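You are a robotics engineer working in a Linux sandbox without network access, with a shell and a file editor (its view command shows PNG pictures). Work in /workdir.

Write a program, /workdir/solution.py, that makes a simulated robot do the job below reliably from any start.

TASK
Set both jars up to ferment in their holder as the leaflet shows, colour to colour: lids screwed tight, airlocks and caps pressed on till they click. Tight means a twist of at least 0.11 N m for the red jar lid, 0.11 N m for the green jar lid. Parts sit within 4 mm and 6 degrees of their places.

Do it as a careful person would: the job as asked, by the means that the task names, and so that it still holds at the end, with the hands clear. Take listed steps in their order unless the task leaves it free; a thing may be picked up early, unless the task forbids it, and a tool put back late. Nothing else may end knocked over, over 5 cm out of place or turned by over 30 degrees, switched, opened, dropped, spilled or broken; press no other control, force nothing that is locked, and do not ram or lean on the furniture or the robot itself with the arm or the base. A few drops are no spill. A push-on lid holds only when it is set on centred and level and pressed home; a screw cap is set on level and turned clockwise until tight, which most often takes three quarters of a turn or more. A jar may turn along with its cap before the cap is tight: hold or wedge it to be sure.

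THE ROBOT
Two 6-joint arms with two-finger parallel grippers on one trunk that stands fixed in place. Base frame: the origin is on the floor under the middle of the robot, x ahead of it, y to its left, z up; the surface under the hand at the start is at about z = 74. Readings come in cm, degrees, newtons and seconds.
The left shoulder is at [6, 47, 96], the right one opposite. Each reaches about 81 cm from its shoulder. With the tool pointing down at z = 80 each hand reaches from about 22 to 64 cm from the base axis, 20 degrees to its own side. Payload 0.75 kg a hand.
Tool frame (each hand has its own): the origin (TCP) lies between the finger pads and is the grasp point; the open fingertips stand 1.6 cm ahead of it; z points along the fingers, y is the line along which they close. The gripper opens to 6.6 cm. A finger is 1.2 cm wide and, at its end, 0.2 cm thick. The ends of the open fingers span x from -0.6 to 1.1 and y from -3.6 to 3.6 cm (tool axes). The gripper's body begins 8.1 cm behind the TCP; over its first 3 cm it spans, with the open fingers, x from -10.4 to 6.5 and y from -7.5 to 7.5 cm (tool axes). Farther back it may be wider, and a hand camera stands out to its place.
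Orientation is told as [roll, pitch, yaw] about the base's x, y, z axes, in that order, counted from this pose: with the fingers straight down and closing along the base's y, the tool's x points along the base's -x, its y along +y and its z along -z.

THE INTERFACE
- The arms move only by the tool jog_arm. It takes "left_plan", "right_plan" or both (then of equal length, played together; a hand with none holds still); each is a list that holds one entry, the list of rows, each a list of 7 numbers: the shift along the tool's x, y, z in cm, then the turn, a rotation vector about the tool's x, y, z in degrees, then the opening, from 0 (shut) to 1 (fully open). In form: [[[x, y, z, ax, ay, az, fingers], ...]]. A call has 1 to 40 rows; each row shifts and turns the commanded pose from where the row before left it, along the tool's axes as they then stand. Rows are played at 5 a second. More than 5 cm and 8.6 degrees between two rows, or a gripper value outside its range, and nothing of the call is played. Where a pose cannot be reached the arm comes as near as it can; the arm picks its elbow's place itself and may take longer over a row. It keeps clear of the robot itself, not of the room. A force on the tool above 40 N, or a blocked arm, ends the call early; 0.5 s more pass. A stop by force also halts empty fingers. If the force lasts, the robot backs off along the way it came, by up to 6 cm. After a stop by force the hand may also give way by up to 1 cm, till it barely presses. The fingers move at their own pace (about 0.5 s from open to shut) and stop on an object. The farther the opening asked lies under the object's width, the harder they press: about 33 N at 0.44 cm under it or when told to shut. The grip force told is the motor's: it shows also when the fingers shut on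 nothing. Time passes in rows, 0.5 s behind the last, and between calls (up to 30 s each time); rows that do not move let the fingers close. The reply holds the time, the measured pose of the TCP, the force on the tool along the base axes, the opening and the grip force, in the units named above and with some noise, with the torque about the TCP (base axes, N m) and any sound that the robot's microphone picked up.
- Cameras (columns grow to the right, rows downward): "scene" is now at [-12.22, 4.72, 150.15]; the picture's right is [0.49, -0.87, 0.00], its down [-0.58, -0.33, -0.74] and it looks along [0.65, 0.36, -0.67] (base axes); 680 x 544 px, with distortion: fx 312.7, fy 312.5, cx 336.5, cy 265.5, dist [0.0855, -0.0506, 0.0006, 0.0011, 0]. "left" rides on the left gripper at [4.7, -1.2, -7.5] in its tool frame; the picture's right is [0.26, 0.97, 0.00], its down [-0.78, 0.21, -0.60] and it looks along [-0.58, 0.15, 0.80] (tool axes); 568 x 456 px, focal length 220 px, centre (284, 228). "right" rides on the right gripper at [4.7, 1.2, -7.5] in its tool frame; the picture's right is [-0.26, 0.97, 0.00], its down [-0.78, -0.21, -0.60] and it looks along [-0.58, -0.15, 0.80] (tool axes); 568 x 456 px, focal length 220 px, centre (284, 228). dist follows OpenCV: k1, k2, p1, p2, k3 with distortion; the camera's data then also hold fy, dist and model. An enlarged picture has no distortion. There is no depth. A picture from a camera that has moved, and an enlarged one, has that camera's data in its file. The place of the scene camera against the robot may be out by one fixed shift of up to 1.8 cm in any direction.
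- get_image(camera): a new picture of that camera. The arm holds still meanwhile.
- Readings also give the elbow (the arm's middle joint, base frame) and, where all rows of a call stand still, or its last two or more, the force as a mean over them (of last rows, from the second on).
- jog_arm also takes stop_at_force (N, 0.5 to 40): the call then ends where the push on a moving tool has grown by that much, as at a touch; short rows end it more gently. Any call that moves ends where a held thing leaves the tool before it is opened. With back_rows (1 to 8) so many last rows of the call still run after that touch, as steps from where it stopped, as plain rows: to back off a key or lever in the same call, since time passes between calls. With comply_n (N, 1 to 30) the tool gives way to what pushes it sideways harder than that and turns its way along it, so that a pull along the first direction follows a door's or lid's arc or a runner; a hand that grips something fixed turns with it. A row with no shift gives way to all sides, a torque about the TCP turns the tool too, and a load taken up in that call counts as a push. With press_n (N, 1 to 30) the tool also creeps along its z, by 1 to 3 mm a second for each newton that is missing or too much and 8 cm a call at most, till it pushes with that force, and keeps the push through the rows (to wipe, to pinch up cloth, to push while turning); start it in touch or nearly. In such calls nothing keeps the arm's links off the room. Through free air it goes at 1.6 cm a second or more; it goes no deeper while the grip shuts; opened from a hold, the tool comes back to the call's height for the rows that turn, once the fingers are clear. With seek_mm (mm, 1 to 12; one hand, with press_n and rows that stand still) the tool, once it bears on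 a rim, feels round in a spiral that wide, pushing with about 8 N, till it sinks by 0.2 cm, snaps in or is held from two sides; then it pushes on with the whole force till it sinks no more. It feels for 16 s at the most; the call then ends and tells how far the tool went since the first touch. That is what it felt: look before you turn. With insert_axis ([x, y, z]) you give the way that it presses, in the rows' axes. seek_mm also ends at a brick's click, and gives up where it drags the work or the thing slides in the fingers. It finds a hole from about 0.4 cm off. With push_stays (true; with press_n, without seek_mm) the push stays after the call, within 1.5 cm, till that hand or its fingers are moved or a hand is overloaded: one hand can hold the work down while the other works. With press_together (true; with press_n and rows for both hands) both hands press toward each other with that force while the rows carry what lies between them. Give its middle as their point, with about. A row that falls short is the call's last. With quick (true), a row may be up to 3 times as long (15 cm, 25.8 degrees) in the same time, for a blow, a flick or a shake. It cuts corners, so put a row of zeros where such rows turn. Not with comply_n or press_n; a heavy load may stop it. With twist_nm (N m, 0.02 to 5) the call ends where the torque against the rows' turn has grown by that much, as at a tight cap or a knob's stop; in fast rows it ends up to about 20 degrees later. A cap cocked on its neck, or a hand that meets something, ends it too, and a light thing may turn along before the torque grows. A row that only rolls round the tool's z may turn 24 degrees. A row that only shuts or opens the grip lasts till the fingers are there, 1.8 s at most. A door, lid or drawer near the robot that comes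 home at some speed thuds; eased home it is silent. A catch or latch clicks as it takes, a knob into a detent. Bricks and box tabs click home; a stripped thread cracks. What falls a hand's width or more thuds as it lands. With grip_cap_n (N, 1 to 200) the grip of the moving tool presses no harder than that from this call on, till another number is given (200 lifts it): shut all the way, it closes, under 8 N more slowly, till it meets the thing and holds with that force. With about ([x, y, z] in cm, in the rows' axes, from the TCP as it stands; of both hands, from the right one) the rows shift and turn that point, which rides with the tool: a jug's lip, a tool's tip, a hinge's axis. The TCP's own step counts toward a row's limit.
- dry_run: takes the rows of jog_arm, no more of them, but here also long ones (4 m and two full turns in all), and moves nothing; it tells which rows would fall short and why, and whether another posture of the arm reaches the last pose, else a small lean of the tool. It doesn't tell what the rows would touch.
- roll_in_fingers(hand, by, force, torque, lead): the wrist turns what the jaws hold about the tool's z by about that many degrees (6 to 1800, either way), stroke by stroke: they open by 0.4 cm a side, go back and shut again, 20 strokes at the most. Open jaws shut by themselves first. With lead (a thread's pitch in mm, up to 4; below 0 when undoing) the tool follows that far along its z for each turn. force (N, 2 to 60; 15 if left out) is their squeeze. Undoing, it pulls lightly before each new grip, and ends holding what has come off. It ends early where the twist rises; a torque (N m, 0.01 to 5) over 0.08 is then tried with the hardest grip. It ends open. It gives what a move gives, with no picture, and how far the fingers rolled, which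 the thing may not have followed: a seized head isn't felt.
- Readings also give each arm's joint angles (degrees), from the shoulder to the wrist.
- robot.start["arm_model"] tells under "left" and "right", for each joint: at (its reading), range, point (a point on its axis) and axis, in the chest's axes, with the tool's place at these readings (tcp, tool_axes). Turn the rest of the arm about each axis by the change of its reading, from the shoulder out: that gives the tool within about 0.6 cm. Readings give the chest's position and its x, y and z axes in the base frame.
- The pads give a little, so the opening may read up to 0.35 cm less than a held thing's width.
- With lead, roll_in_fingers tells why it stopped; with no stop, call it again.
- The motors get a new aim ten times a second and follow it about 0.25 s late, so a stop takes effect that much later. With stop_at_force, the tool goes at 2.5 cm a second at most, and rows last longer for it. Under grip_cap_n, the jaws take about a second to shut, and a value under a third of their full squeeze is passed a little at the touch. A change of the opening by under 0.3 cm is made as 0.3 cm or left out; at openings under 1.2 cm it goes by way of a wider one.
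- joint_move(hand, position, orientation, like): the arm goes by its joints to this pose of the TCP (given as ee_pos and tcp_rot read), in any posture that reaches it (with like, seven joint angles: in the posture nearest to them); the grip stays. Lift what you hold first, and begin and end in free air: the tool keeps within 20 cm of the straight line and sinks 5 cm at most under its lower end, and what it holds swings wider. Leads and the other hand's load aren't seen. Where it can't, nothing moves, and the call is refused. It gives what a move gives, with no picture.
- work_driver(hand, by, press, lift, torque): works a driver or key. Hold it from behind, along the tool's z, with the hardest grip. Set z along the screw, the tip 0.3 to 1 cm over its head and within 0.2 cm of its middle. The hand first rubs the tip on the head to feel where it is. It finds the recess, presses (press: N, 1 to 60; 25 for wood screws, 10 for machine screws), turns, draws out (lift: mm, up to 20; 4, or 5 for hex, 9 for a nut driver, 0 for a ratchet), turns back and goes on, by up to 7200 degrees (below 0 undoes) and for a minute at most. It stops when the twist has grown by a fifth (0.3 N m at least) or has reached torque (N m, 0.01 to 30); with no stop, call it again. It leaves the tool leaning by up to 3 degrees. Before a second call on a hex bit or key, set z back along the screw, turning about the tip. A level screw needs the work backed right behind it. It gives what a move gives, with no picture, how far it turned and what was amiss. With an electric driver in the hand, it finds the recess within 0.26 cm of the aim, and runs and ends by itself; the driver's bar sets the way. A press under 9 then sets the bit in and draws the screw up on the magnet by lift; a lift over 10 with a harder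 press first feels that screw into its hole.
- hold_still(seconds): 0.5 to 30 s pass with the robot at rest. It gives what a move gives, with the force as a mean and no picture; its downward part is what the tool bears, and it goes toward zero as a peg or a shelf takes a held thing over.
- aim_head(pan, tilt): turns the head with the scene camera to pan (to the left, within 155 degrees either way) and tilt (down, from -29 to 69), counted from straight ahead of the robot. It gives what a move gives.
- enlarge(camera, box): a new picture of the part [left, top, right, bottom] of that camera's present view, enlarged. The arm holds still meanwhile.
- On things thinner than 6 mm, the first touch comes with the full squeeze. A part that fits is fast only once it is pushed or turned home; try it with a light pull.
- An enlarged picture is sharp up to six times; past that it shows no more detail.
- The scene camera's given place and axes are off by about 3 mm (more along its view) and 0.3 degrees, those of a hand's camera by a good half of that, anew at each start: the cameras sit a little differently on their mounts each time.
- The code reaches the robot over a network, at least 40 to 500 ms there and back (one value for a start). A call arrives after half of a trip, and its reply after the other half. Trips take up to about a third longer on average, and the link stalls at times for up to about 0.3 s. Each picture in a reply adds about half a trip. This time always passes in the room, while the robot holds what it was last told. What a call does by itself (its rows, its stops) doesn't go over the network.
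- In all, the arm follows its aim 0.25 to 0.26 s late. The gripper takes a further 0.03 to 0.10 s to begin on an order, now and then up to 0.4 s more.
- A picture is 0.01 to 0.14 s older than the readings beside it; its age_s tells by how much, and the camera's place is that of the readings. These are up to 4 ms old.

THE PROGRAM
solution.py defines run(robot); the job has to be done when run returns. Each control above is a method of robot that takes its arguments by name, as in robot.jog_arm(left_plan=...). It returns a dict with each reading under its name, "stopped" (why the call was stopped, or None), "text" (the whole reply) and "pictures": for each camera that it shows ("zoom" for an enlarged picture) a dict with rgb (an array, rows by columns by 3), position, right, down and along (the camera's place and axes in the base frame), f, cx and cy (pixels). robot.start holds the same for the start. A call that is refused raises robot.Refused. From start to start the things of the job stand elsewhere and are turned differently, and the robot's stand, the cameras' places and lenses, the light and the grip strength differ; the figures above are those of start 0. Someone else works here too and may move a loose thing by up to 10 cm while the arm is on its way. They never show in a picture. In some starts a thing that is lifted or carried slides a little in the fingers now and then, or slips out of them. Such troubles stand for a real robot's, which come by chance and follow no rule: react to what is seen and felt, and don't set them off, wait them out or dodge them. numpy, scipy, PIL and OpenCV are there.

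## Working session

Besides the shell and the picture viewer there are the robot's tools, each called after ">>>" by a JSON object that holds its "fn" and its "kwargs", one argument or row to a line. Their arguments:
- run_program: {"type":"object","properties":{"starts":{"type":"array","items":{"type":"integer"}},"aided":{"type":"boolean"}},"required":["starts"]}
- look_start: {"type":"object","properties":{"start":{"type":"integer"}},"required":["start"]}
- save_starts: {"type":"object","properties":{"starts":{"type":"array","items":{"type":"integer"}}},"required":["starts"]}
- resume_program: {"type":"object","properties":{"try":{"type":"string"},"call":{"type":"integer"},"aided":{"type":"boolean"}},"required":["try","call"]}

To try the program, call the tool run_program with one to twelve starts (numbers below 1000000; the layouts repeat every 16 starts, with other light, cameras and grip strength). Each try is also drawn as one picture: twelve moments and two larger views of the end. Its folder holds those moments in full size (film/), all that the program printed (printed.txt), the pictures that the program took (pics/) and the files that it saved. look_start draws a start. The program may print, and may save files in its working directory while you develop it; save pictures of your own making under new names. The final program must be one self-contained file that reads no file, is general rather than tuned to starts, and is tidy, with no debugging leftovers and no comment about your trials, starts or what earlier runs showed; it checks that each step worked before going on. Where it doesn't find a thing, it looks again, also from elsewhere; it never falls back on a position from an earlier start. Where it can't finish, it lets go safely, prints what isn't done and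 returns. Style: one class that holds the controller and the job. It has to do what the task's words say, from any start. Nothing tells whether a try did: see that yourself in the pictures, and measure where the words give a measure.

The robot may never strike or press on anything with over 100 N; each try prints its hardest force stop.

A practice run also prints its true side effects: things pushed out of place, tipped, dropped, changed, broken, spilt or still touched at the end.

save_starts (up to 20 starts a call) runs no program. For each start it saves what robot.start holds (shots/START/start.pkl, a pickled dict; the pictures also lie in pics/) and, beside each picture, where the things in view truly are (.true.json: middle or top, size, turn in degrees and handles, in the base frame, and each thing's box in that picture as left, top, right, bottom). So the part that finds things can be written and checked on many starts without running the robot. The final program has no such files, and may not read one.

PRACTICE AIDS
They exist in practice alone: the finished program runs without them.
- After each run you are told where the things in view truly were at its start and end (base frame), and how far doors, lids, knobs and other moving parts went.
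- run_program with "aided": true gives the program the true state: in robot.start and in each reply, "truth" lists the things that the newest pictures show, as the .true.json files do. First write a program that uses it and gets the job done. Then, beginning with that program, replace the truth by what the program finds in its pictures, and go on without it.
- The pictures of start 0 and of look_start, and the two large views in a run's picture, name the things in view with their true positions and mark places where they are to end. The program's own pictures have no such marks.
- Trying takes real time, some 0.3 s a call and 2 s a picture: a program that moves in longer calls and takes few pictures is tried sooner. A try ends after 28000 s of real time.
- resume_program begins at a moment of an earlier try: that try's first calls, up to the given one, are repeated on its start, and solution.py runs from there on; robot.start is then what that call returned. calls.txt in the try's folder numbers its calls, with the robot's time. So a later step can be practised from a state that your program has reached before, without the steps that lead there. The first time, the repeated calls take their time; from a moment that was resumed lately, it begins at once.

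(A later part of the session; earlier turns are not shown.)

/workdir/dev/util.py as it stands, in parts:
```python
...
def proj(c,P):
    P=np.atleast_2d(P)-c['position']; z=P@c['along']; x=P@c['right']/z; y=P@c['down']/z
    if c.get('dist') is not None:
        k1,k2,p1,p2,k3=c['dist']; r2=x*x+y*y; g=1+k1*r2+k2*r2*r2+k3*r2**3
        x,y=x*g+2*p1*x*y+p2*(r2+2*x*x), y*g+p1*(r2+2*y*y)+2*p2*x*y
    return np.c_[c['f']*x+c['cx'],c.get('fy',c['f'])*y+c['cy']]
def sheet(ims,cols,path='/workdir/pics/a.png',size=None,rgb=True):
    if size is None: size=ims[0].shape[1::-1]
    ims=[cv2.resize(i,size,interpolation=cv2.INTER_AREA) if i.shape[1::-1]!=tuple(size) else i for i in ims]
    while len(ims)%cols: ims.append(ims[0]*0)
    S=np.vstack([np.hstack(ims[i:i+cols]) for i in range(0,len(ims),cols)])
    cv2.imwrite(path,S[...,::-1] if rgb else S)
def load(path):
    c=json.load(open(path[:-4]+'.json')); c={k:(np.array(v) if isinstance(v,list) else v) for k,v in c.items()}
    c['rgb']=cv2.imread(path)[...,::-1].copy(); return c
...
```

```bash
cd /workdir; cat dev/fit0.py dev/util.py dev/sh.py
```

```text
import numpy as np, cv2
from scipy.spatial.transform import Rotation as Rot
def rv(v): return Rot.from_rotvec(np.radians(v)).as_matrix()
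def vr(R): return np.degrees(Rot.from_matrix(R).as_rotvec())
def unit(v): return v/np.linalg.norm(v,axis=-1,keepdims=True)
class View:
    def __init__(s,c,blur=1.0):
        s.C=np.array(c['position'],float); s.A=np.array([c['right'],c['down'],c['along']],float)
        s.f=c['f']; s.c=np.array([c['cx'],c['cy']],float); s.rgb=c['rgb']
        s.F=cv2.GaussianBlur(s.rgb.astype(np.float32),(0,0),blur); s.M=cv2.GaussianBlur(s.F,(0,0),6)+20
        s.mask=None
    def proj(s,P):
        X=(np.atleast_2d(P)-s.C)@s.A.T
        return s.f*X[:,:2]/X[:,2:]+s.c-OFF
    def jac(s,P):
        X=(P-s.C)@s.A.T
        return s.f/X[:,2,None,None]*(s.A[None,:2]-(X[:,:2]/X[:,2:])[:,:,None]*s.A[2])
OFF=0.5
def lathe(prof,rings,sides,E,n=72,opaque=True):
    # E: eye in the object's frame
    prof=np.array(prof,float); P=[];T=[];K=[]
    a=np.arange(n)*2*np.pi/n; c,s=np.cos(a),np.sin(a)
    for k,(r,z) in enumerate(rings):
        m=max(16,int(n*min(1,r/2.))); a=(np.arange(m)+.5)*2*np.pi/m; c,s=np.cos(a),np.sin(a)
        P.append(np.c_[r*c,r*s,z+0*c]); T.append(np.c_[-s,c,0*c]); K+= [k]*m
    rho=np.hypot(E[0],E[1]); a0=np.arctan2(E[1],E[0])
    for k,i in enumerate(sides):
        (r0,z0),(r1,z1)=prof[i],prof[i+1]; sl=(r1-r0)/(z1-z0); cs=(r0+sl*(E[2]-z0))/rho
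        if abs(cs)>.97: continue
        m=max(2,int(abs(z1-z0)*n/12)); t=(np.arange(m)+.5)/m
        for sg in(-1,1):
            a=a0+sg*np.arccos(cs); r=r0+(r1-r0)*t
            P.append(np.c_[r*np.cos(a),r*np.sin(a),z0+(z1-z0)*t]); T.append(np.tile([sl*np.cos(a),sl*np.sin(a),1],(m,1))); K+=[100+k]*m
    P=np.vstack(P);T=np.vstack(T);K=np.array(K)
    if opaque:
        S=P[:,None]+unit(E-P)[:,None]*np.array([.1,.2,.35,.5,.75,1,1.4,1.8,2.3,2.8,3.4,4,5,6,7.5])[None,:,None]
        ins=np.hypot(S[...,0],S[...,1])<np.interp(S[...,2],prof[:,1],prof[:,0],left=0,right=0)-.02
        ok=~ins.any(1); P,T,K=P[ok],T[ok],K[ok]
    return P,T,K
def seg(a,b,d=.4):
    a,b=np.array(a,float),np.array(b,float); m=max(2,int(np.linalg.norm(b-a)/d)); t=(np.arange(m)+.5)/m
    return a+(b-a)*t[:,None],np.tile(b-a,(m,1))
G=dict(
 jar=dict(prof=[(2.93,0),(2.93,9.0),(2.58,10.3),(2.58,11.52)],rings=[(2.58,11.52),(2.22,11.52)],sides=[0]),
 weight=dict(prof=[(2.05,0),(2.05,1.1),(.7,1.1),(.7,2.0),(.8,2.65),(.6,2.9)],rings=[(2.03,0),(2.05,1.1),(.8,2.65)],sides=[0]),
 float=dict(prof=[(1,0),(1,3.18)],rings=[(1,0.05),(1,3.18)],sides=[0]),
 lid=dict(prof=[(2.92,0),(2.92,1.6),(2.83,1.76),(1.09,1.76),(1.09,2.88)],rings=[(2.91,0.04),(2.83,1.75),(1.09,1.77),(1.09,2.87),(.51,2.88)],sides=[0,3]),
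 cap=dict(prof=[(2,0.1),(2,1.3)],rings=[(2,0.12),(2,1.3)],sides=[0]),
 airlock=dict(prof=[(.36,0),(.5,.2),(.5,1.4),(.9,1.4),(1.66,2.15),(1.66,2.45),(1.6,2.45),(1.6,6.8)],rings=[(.38,.03),(.9,1.4),(1.66,2.15),(1.66,2.45),(1.6,6.8)],sides=[1,3,6]))
HOLE=[5.5,0.,3.05]
def outline(kind,E):
    if kind in G: return lathe(**G[kind],E=E)
    L,W,H=(10.5,5,3) if kind=='holder' else (6,2.5,2)
    c=[(-L,-W,H),(L,-W,H),(L,W,H),(-L,W,H)]; S=[seg(c[i],c[i-3]) for i in range(4)]
    P=[x[0] for x in S];T=[x[1] for x in S];K=[np.full(len(x[0]),i) for i,x in enumerate(S)]
    if kind=='holder':
        a=np.arange(60)*np.pi/30
        for sg in(-1,1):
            P.append(np.c_[sg*HOLE[0]+HOLE[2]*np.cos(a),HOLE[1]+HOLE[2]*np.sin(a),3+0*a]);T.append(np.c_[-np.sin(a),np.cos(a),0*a]);K.append(np.full(60,5+(sg>0)))
    return np.vstack(P),np.vstack(T),np.concatenate(K)
def edges(v,things):
    P=[];T=[];K=[]
    for j,(kind,p,R) in enumerate(things):
        a,b,k=outline(kind,R.T@(v.C-p)); P.append(a@R.T+p);T.append(b@R.T);K.append(k+1000*j)
    P=np.vstack(P);T=np.vstack(T);K=np.concatenate(K)
    ok=(P-v.C)@v.A[2]>1; P,T,K=P[ok],T[ok],K[ok]
    u=v.proj(P); h,w=v.F.shape[:2]
    ok=(u>3).all(1)&(u<[w-4,h-4]).all(1)
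    if v.mask is not None: ok[ok]&=~v.mask[u[ok,1].astype(int),u[ok,0].astype(int)]
    P,T,K,u=P[ok],T[ok],K[ok],u[ok]
    J=v.jac(P); t=unit(np.einsum('nij,nj->ni',J,T)); n=np.c_[t[:,1],-t[:,0]]
    return P,K,u,n,np.einsum('ni,nij->nj',n,J)
def profile(v,u,n,rng,step=.5):
    d=np.arange(-rng-1,rng+1.01,step); t=np.c_[-n[:,1],n[:,0]]; F=0
    for o in(-1.5,0,1.5):
        U=(u+o*t)[:,None]+n[:,None]*d[None,:,None]; U=U.astype(np.float32)
        F=F+cv2.remap(v.F,U[...,0],U[...,1],cv2.INTER_LINEAR,borderMode=cv2.BORDER_REPLICATE)/3
    k=int(1/step)
    U=(u[:,None]+n[:,None]*d[None,k:-k,None]).astype(np.float32)
    g=(F[:,2*k:]-F[:,:-2*k])/cv2.remap(v.M,U[...,0],U[...,1],cv2.INTER_LINEAR,borderMode=cv2.BORDER_REPLICATE)
    return d[k:-k],np.linalg.norm(g@np.array([[1/3,1.5,0],[1/3,-1.5,1],[1/3,0,-1]],np.float32),axis=2)
def peaks(d,S,sig):
    pk=np.zeros_like(S,bool); pk[:,1:-1]=(S[:,1:-1]>=S[:,:-2])&(S[:,1:-1]>S[:,2:])
    sc=np.where(pk,np.minimum(S,.3)*np.exp(-.5*(d/sig)**2),0); i=np.clip(sc.argmax(1),1,len(d)-2); r=np.arange(len(S))
    a,b,c=S[r,i-1],S[r,i],S[r,i+1]
    return d[i]+(d[1]-d[0])*np.clip(.5*(a-c)/np.minimum(a-2*b+c,-1e-6),-1,1),np.where(sc.max(1)>0,b,0)
def fit(v,things,sig,pivot,ranges=(12,8,5,3,2,2,1.5),search=0,seed=0):
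    sig=np.array(sig,float); Rt=np.eye(3); tt=np.zeros(3); pivot=np.array(pivot,float)
    cur=lambda:[(k,Rt@(p-pivot)+pivot+tt,Rt@R) for k,p,R in things]
    rng=np.random.default_rng(seed)
    for it,rg in enumerate([None]*bool(search)+list(ranges)):
        P,K,u,n,J=edges(v,cur()); J=np.c_[J,np.cross(P-pivot-tt,J)*np.pi/180]
        if rg is None:
            d,S=profile(v,u,n,search,1.); S=np.minimum(S,.25); mu=np.zeros(6); sd=sig.copy(); Cv=np.diag(sig**2)
            for bl in(6,4,3,2,1.5,1):
                Sb=cv2.GaussianBlur(S,(0,1),bl) if False else cv2.sepFilter2D(S,-1,cv2.getGaussianKernel(int(6*bl)|1,bl),np.ones(1))
                X=rng.multivariate_normal(mu,Cv,3000); i=np.clip(np.round(X@J.T-d[0]).astype(int),0,len(d)-1)
                sc=Sb[np.arange(len(u)),i].mean(1); X=X[np.argsort(-sc)[:40]]; mu=X[:10].mean(0); Cv=np.cov(X.T)*1.2+np.diag(sig**2)*1e-5
            x=mu
        else:
            d,S=profile(v,u,n,int(2*rg+1)); e,g=peaks(d,S,rg); w0=np.clip(g/.1,0,1); x=np.zeros(6); x0=np.r_[tt,vr(Rt)]
            for k in range(6):
                w=w0/(1+((e-J@x)/(rg/3))**2)/4
                x=np.linalg.solve((J.T*w)@J+np.diag(1/sig**2),(J.T*w)@e-x0/sig**2)
        tt=tt+x[:3]; Rt=rv(x[3:])@Rt
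    r=e-J@x
    return cur(),tt,Rt,dict(u=u,n=n,e=r,K=K,w=w0,J=J,good=np.mean((abs(r)<1)&(g>.03)))
def draw(v,info,scale=1):
    im=cv2.resize(v.rgb,None,fx=scale,fy=scale,interpolation=cv2.INTER_CUBIC)
    for u,n,e in zip(info['u'],info['n'],info['e']):
        cv2.circle(im,tuple(int(round(x*16)) for x in (u+.5)*scale-.5),12,(0,255,255) if abs(e)<1 else (255,0,255),-1,cv2.LINE_AA,4)
    return im
def kind(n):
    return {'jar holder':'holder','beet jar':'jar','bean jar':'jar','glass weight':'weight','airlock float':'float','drying block':'block'}.get(n) or ('lid' if n.endswith('jar lid') else 'cap' if n.endswith('cap') else 'airlock' if n.endswith('airlock') else None)
HT=dict(holder=3,jar=11.5,weight=2.9,float=3.2,block=2,lid=2.9,cap=1.3,airlock=6.8)
def things(truth):
    out=[]
    for t in truth:
        k=kind(t['name'])
        if k is None or t['tilt']>0: continue
        out.append((k,np.r_[t['centre'][:2],t['foot_top_z'][0]],rv([0,0,t['yaw']])))
    return out
import numpy as np, cv2, pickle, json, glob
from scipy.spatial.transform import Rotation as Rot
np.set_printoptions(precision=2,suppress=True,linewidth=200)
def proj(c,P):
    P=np.atleast_2d(P)-c['position']; z=P@c['along']; x=P@c['right']/z; y=P@c['down']/z
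    if c.get('dist') is not None:
        k1,k2,p1,p2,k3=c['dist']; r2=x*x+y*y; g=1+k1*r2+k2*r2*r2+k3*r2**3
        x,y=x*g+2*p1*x*y+p2*(r2+2*x*x), y*g+p1*(r2+2*y*y)+2*p2*x*y
    return np.c_[c['f']*x+c['cx'],c.get('fy',c['f'])*y+c['cy']]
def sheet(ims,cols,path='/workdir/pics/a.png',size=None,rgb=True):
    if size is None: size=ims[0].shape[1::-1]
    ims=[cv2.resize(i,size,interpolation=cv2.INTER_AREA) if i.shape[1::-1]!=tuple(size) else i for i in ims]
    while len(ims)%cols: ims.append(ims[0]*0)
    S=np.vstack([np.hstack(ims[i:i+cols]) for i in range(0,len(ims),cols)])
    cv2.imwrite(path,S[...,::-1] if rgb else S)
def load(path):
    c=json.load(open(path[:-4]+'.json')); c={k:(np.array(v) if isinstance(v,list) else v) for k,v in c.items()}
    c['rgb']=cv2.imread(path)[...,::-1].copy(); return c
class Plot:
    def __init__(s,w,h,xl,yl,title=''):
        s.im=np.full((h,w,3),255,np.uint8); s.xl,s.yl,s.w,s.h=xl,yl,w,h
        s.line([xl[0],xl[1]],[0,0],(200,200,200),0); s.line([0,0],yl,(200,200,200),0)
        cv2.putText(s.im,f'{title} x{xl} y{yl}',(2,12),0,.4,(0,0,0))
    def line(s,x,y,c=(0,0,255),dot=2,join=True):
        P=np.c_[(np.array(x)-s.xl[0])/(s.xl[1]-s.xl[0])*s.w,(s.yl[1]-np.array(y))/(s.yl[1]-s.yl[0])*s.h].astype(np.int32)
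        if join: cv2.polylines(s.im,[P],False,c,1,cv2.LINE_AA)
        if dot:
            for p in P: cv2.circle(s.im,tuple(map(int,p)),dot,c,-1)
import sys; sys.path.insert(0,'dev')
from util import *
L=pickle.load(open(f'runs/{sys.argv[1]}/log.pkl','rb')); L=[d for d in L if 'pic' in d]
idx=eval(sys.argv[2]) if len(sys.argv)>2 else range(len(L)); ims=[]
for i in idx:
    im=cv2.resize(L[i]['pic']['rgb'],(568,456)); 
    if L[i]['cam']!='scene': im=im[::-1,::-1].copy()
    cv2.putText(im,f"{i} {L[i]['tag']}",(5,20),0,.7,(255,255,0),2); ims.append(im)
c=int(sys.argv[3]) if len(sys.argv)>3 else 4; w=min(568,1700//c)
sheet(ims,c,size=(w,w*456//568)); print([(i,d['tag']) for i,d in enumerate(L)])
```

```bash
cd /workdir; cat > dev/mos.py <<'EOF'
import sys; sys.path.insert(0,'dev')
from util import *
def mosaic(tiles,z=74,x0=15,x1=90,y0=-35,y1=70,s=10):
    X,Y=np.meshgrid(x1-np.arange((x1-x0)*s)/s,y1-np.arange((y1-y0)*s)/s,indexing='ij')
    P=np.c_[X.ravel(),Y.ravel(),np.full(X.size,z)]
    acc=np.zeros(X.shape+(3,),np.float32); W=np.zeros(X.shape,np.float32)
    for c in tiles:
        u=(proj(c,P)-.5).reshape(X.shape+(2,)).astype(np.float32); h,w=c['rgb'].shape[:2]
        wt=np.clip(np.minimum(np.minimum(u[...,0],w-1-u[...,0]),np.minimum(u[...,1],h-1-u[...,1])),0,40).astype(np.float32)
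        acc+=cv2.remap(c['rgb'],u[...,0],u[...,1],cv2.INTER_LINEAR)*wt[...,None]; W+=wt
    return (acc/np.maximum(W,1e-6)[...,None]).astype(np.uint8)
if __name__=='__main__':
    ims=[]
    for r in sys.argv[1:]:
        L=pickle.load(open(f'runs/{r}/log.pkl','rb'))
        ims.append(mosaic([d['pic'] for d in L[1:]]))
    sheet(ims,2 if len(ims)>1 else 1)
EOF
python dev/mos.py 019_start17 019_start18 019_start19 019_start20
python - <<'EOF'
import pickle
L=pickle.load(open('/workdir/runs/019_start17/log.pkl','rb'))
for t in L[0]['truth']: print(t)
print({k:v for k,v in L[1]['pic'].items() if k!='rgb'})
EOF
```

```text
{'name': 'jar holder', 'centre': [55.6, 6.2, 75.5], 'size': [21.0, 10.0, 3.0], 'yaw': 3.0, 'tilt': 0, 'foot_top_z': [74.0, 77.0]}
{'name': 'beet jar', 'centre': [60.5, 46.4, 79.7], 'size': [5.9, 5.9, 11.5], 'yaw': -37.0, 'tilt': 0, 'foot_top_z': [74.0, 85.5]}
{'name': 'glass weight', 'centre': [64.1, 33.9, 75.4], 'size': [4.1, 4.1, 2.9], 'yaw': 110.0, 'tilt': 0, 'foot_top_z': [74.0, 76.9]}
{'name': 'airlock float', 'centre': [53.7, 15.5, 75.6], 'size': [2.0, 2.0, 3.2], 'yaw': 106.0, 'tilt': 0, 'foot_top_z': [74.0, 77.2]}
{'name': 'bean jar', 'centre': [43.4, 38.8, 79.7], 'size': [5.9, 5.9, 11.5], 'yaw': 8.0, 'tilt': 0, 'foot_top_z': [74.0, 85.5]}
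{'name': 'glass weight', 'centre': [45.1, 16.3, 75.4], 'size': [4.1, 4.1, 2.9], 'yaw': 154.0, 'tilt': 0, 'foot_top_z': [74.0, 76.9]}
{'name': 'airlock float', 'centre': [40.1, -16.4, 75.6], 'size': [2.0, 2.0, 3.2], 'yaw': -61.0, 'tilt': 0, 'foot_top_z': [74.0, 77.2]}
{'name': 'red jar lid', 'centre': [45.2, 27.7, 75.4], 'size': [5.9, 5.9, 2.9], 'yaw': 169.0, 'tilt': 0, 'foot_top_z': [74.0, 76.9]}
{'name': 'red airlock', 'centre': [34.2, 14.7, 75.6], 'size': [3.3, 3.3, 6.8], 'yaw': 159.0, 'tilt': 90, 'foot_top_z': [74.0, 77.3]}
{'name': 'red airlock cap', 'centre': [56.0, -16.4, 74.6], 'size': [4.0, 4.0, 1.3], 'yaw': -140.0, 'tilt': 0, 'foot_top_z': [74.0, 75.3]}
{'name': 'green jar lid', 'centre': [62.1, 22.2, 75.4], 'size': [5.9, 5.9, 2.9], 'yaw': -3.0, 'tilt': 0, 'foot_top_z': [74.0, 76.9]}
{'name': 'green airlock', 'centre': [56.8, -4.6, 75.6], 'size': [3.3, 3.3, 6.8], 'yaw': -96.0, 'tilt': 90, 'foot_top_z': [74.0, 77.3]}
{'name': 'green airlock cap', 'centre': [47.5, -6.9, 74.6], 'size': [4.0, 4.0, 1.3], 'yaw': -36.0, 'tilt': 0, 'foot_top_z': [74.0, 75.3]}
{'name': 'hub nut', 'centre': [41.5, 58.0, 74.8], 'size': [3.0, 3.0, 1.7], 'yaw': 0.0, 'tilt': 0, 'foot_top_z': [74.0, 75.7]}
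{'name': 'lock peg', 'centre': [41.5, 66.0, 76.1], 'size': [2.1, 2.1, 4.3], 'yaw': -90.0, 'tilt': 0, 'foot_top_z': [74.0, 78.3]}
{'name': 'square slider', 'centre': [51.0, 56.5, 75.5], 'size': [4.0, 4.0, 3.1], 'yaw': -96.0, 'tilt': 0, 'foot_top_z': [74.0, 77.1]}
{'position': array([-11.46,   0.75, 149.43]), 'right': array([ 0.0814, -0.9967,  0.    ]), 'down': array([-0.7194, -0.0587, -0.6921]), 'along': array([ 0.6898,  0.0563, -0.7218]), 'f': 1211.4, 'cx': 940.7, 'cy': 274.4, 'age_s': 0.131}
```

View /workdir/pics/a.png

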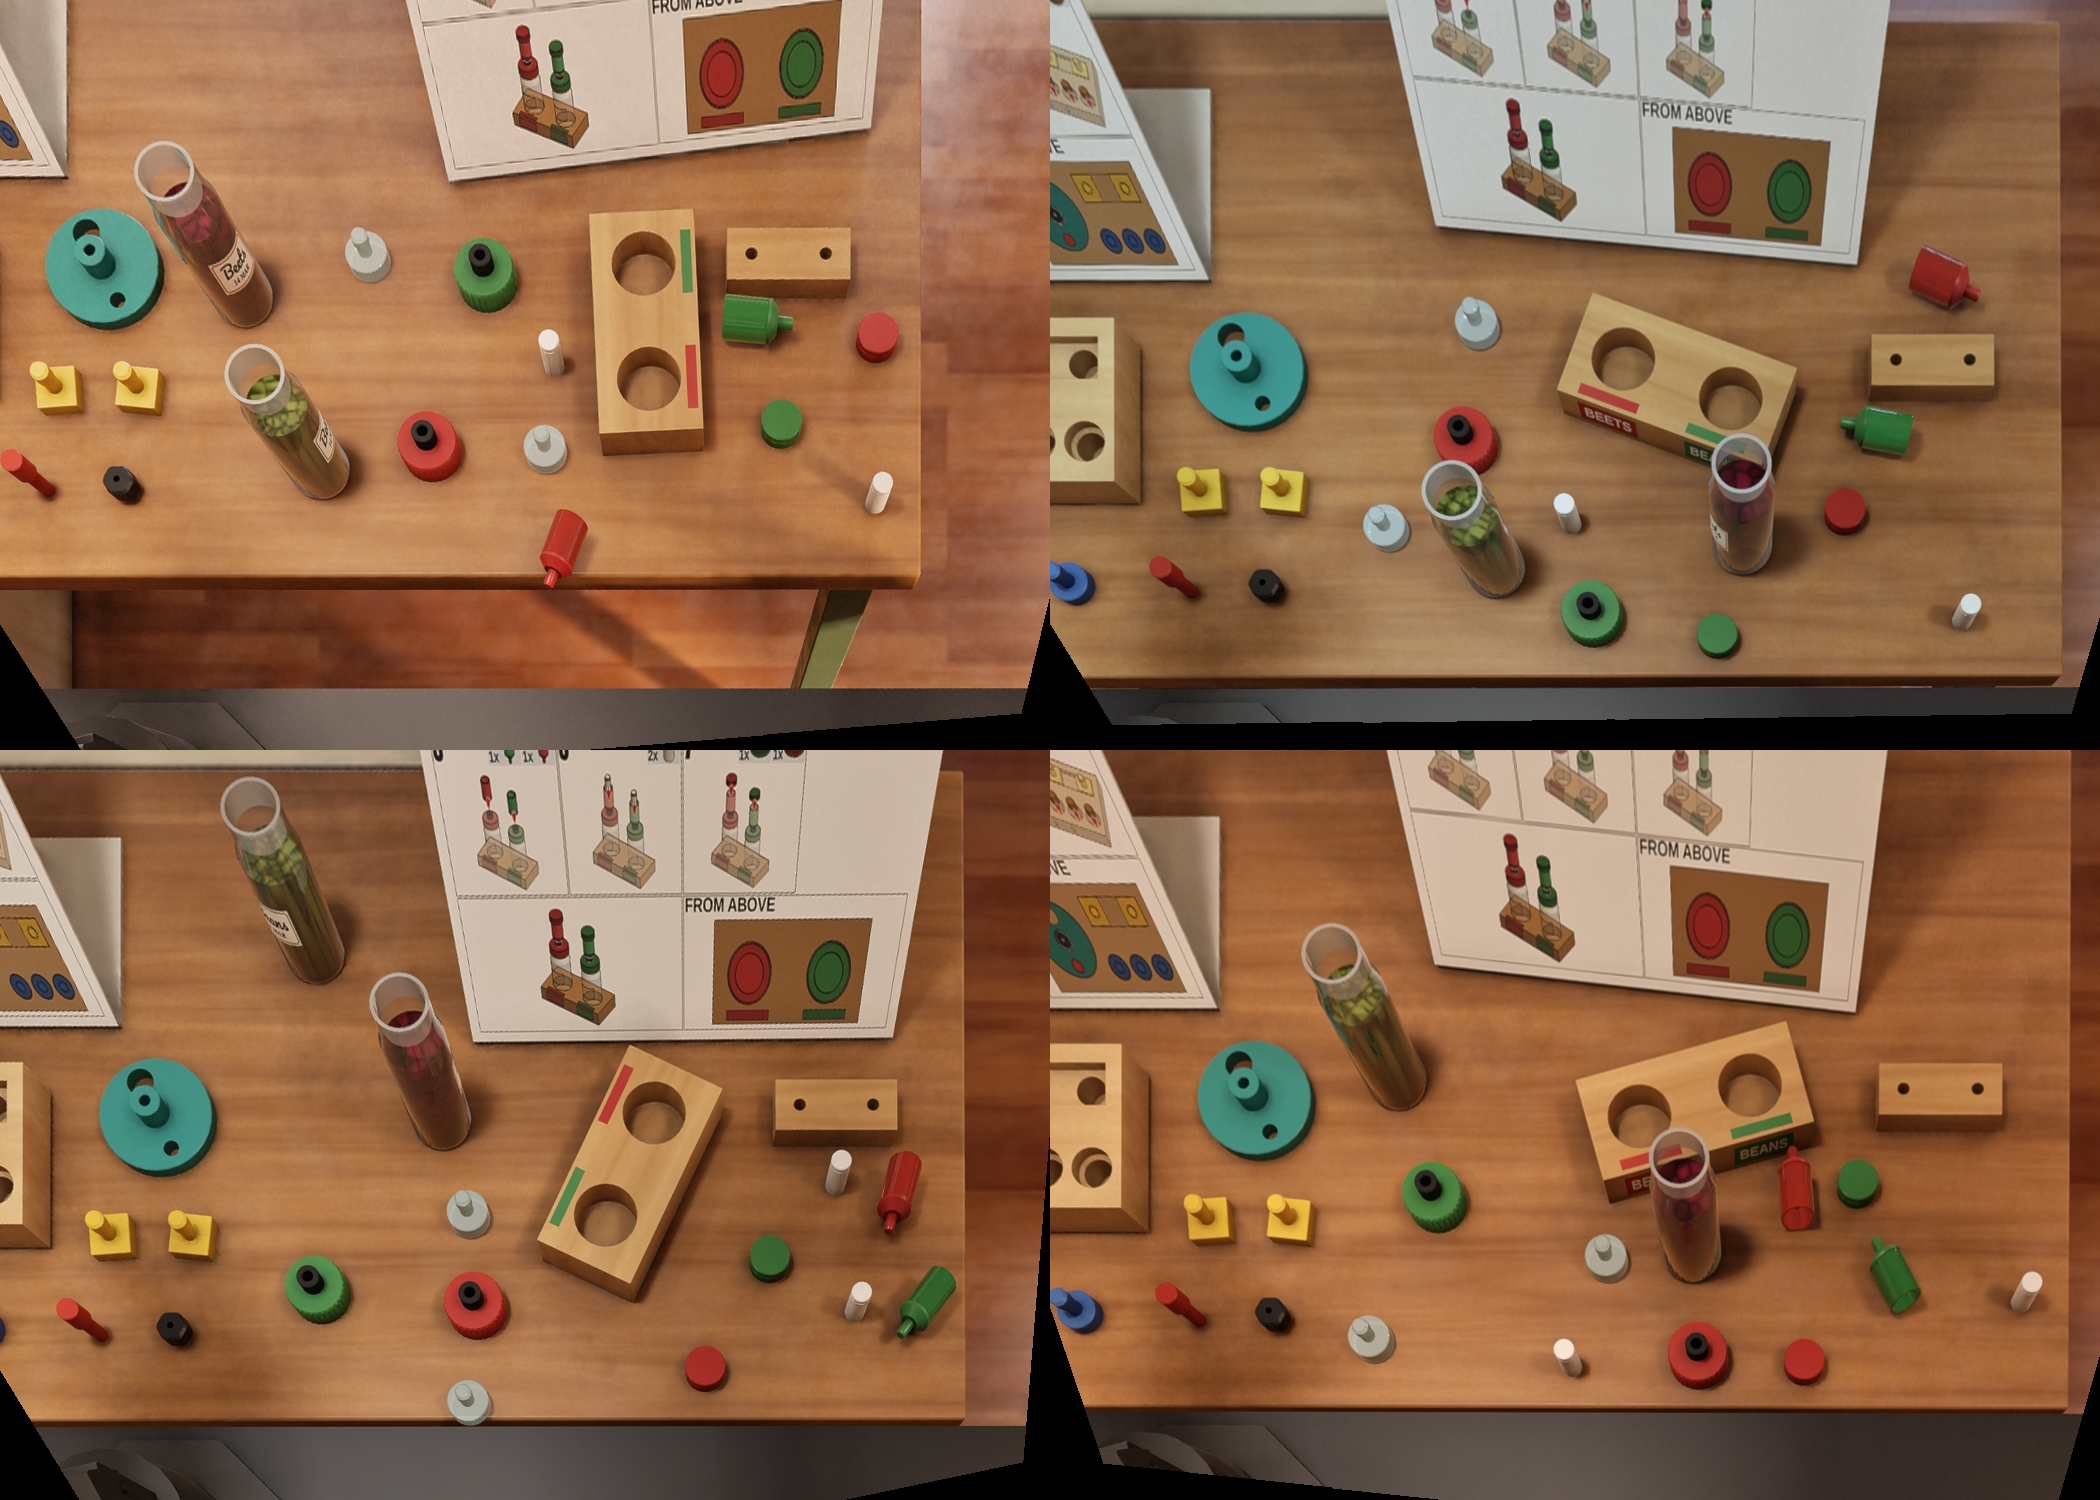

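```bash
cd /workdir; python - <<'EOF'
import sys; sys.path.insert(0,'dev')
from mos import *
ims=[]
for r in ['019_start21','019_start22','019_start23','020_start16']+[f'020_start{i}' for i in range(24,32)]:
    L=pickle.load(open(f'runs/{r}/log.pkl','rb'))
    ims.append(mosaic([d['pic'] for d in L[1:]],s=6,x1=95))
sheet(ims,3)
EOF
```

```text
(no output)
```

View /workdir/pics/a.png

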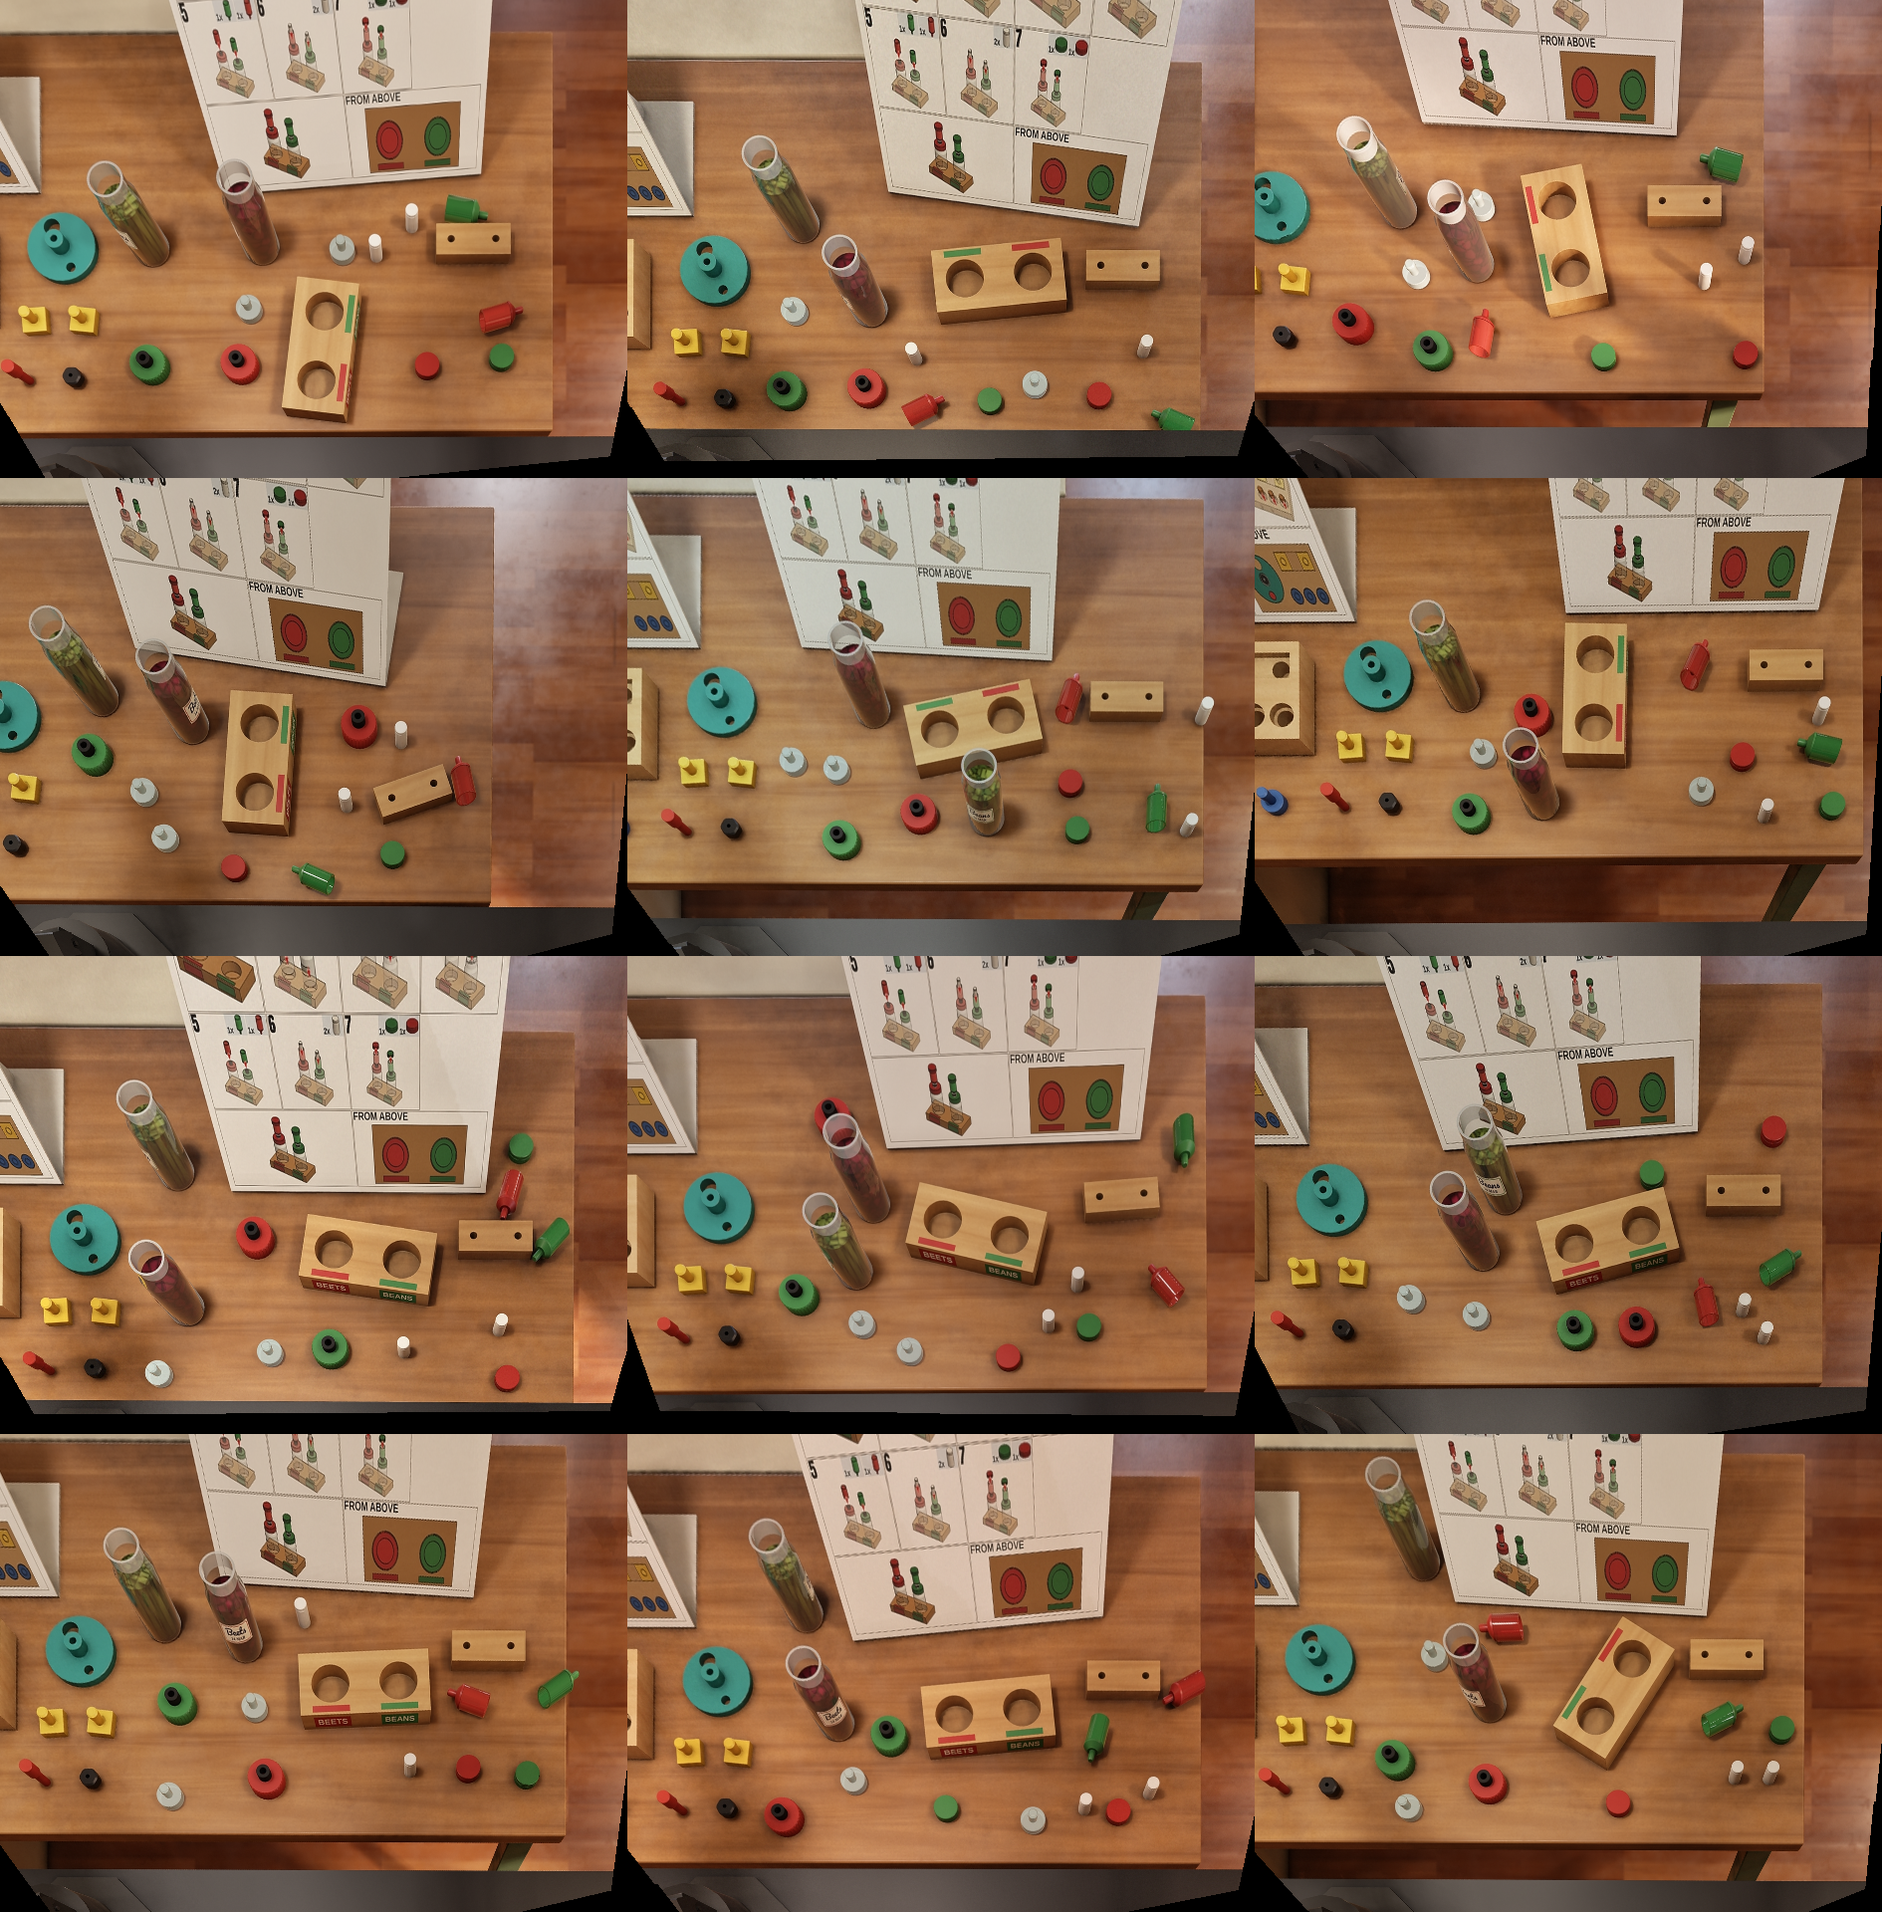

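```bash
cd /workdir; python dev/sh.py 010_start0 'range(12)' 4; cp pics/a.png pics/b.png; python dev/sh.py 015_start0 '[0]' 1;  python dev/sh.py 016_start0 '[0]' 1; python dev/sh.py 017_start0 '[0]' 1
```

```text
[(0, 'scene'), (1, 'hover'), (2, 'around'), (3, 'held'), (4, 'over'), (5, 'over'), (6, 'over'), (7, 'in'), (8, 'after'), (9, 'hover'), (10, 'around'), (11, 'held'), (12, 'over'), (13, 'over'), (14, 'in'), (15, 'after'), (16, 'hover'), (17, 'around'), (18, 'held'), (19, 'over'), (20, 'over'), (21, 'in')]
[(0, ''), (1, 'hover'), (2, 'around'), (3, 'held'), (4, 'over'), (5, 'over'), (6, 'touch'), (7, 'pressed'), (8, 'after')]
[(0, ''), (1, 'held'), (2, 'over'), (3, 'over'), (4, 'in'), (5, 'after'), (6, 'above'), (7, 'held'), (8, 'over'), (9, 'over'), (10, 'touch'), (11, 'pressed'), (12, 'after')]
[(0, ''), (1, 'held'), (2, 'over'), (3, 'over'), (4, 'in'), (5, 'after'), (6, 'above'), (7, 'held'), (8, 'over'), (9, 'over'), (10, 'touch'), (11, 'pressed'), (12, 'after')]
```

View /workdir/pics/b.png

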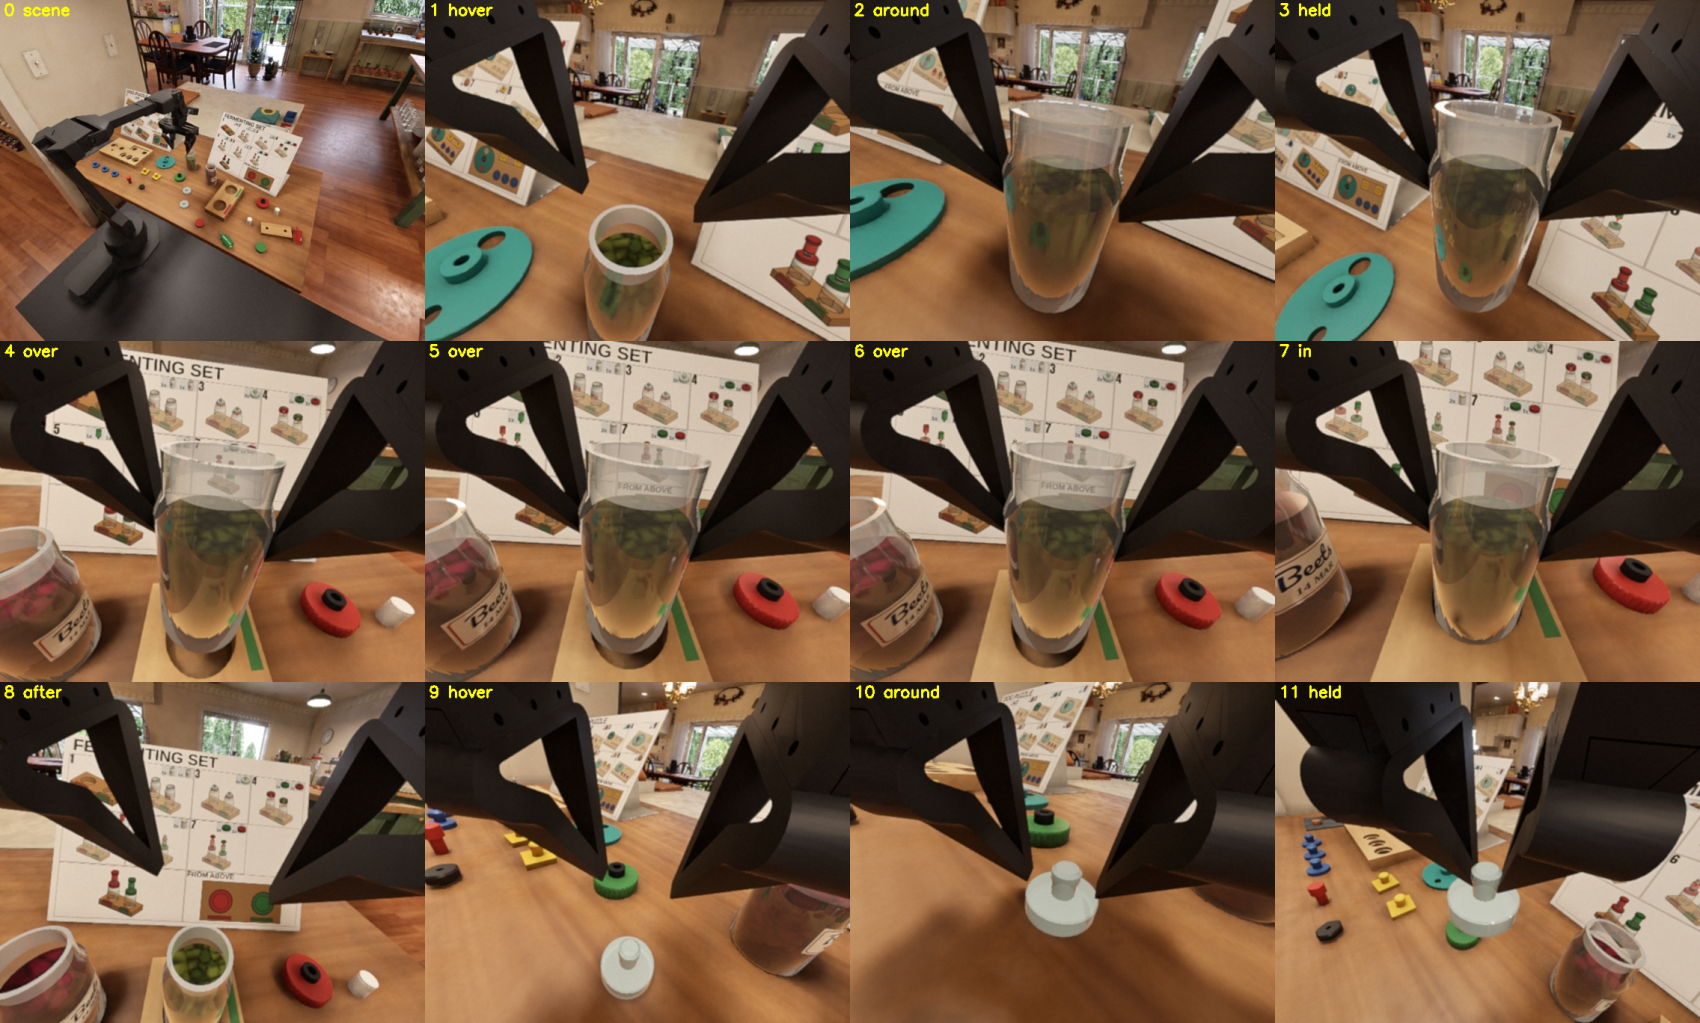

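```bash
cd /workdir; python - <<'EOF'
import sys; sys.path.insert(0,'dev')
from util import *
ims=[]
for r,idx in (('010_start0',[12,13,19,20]),('015_start0',[1,4,5,7]),('017_start0',[2,5,8,9])):
    L=[d for d in pickle.load(open(f'runs/{r}/log.pkl','rb')) if 'pic' in d]
    for i in idx:
        ims.append(L[i]['pic']['rgb'][::-1,::-1].copy()); print(r,i,L[i]['pic']['f'],L[i]['pic']['rgb'].shape)
sheet(ims,4,size=(426,342))
EOF
```

```text
010_start0 12 220.2 (456, 568, 3)
010_start0 13 220.2 (456, 568, 3)
010_start0 19 220.2 (456, 568, 3)
010_start0 20 220.2 (456, 568, 3)
015_start0 1 220.2 (456, 568, 3)
015_start0 4 220.2 (456, 568, 3)
015_start0 5 220.2 (456, 568, 3)
015_start0 7 220.2 (456, 568, 3)
017_start0 2 220.2 (456, 568, 3)
017_start0 5 220.2 (456, 568, 3)
017_start0 8 220.2 (456, 568, 3)
017_start0 9 220.2 (456, 568, 3)
```

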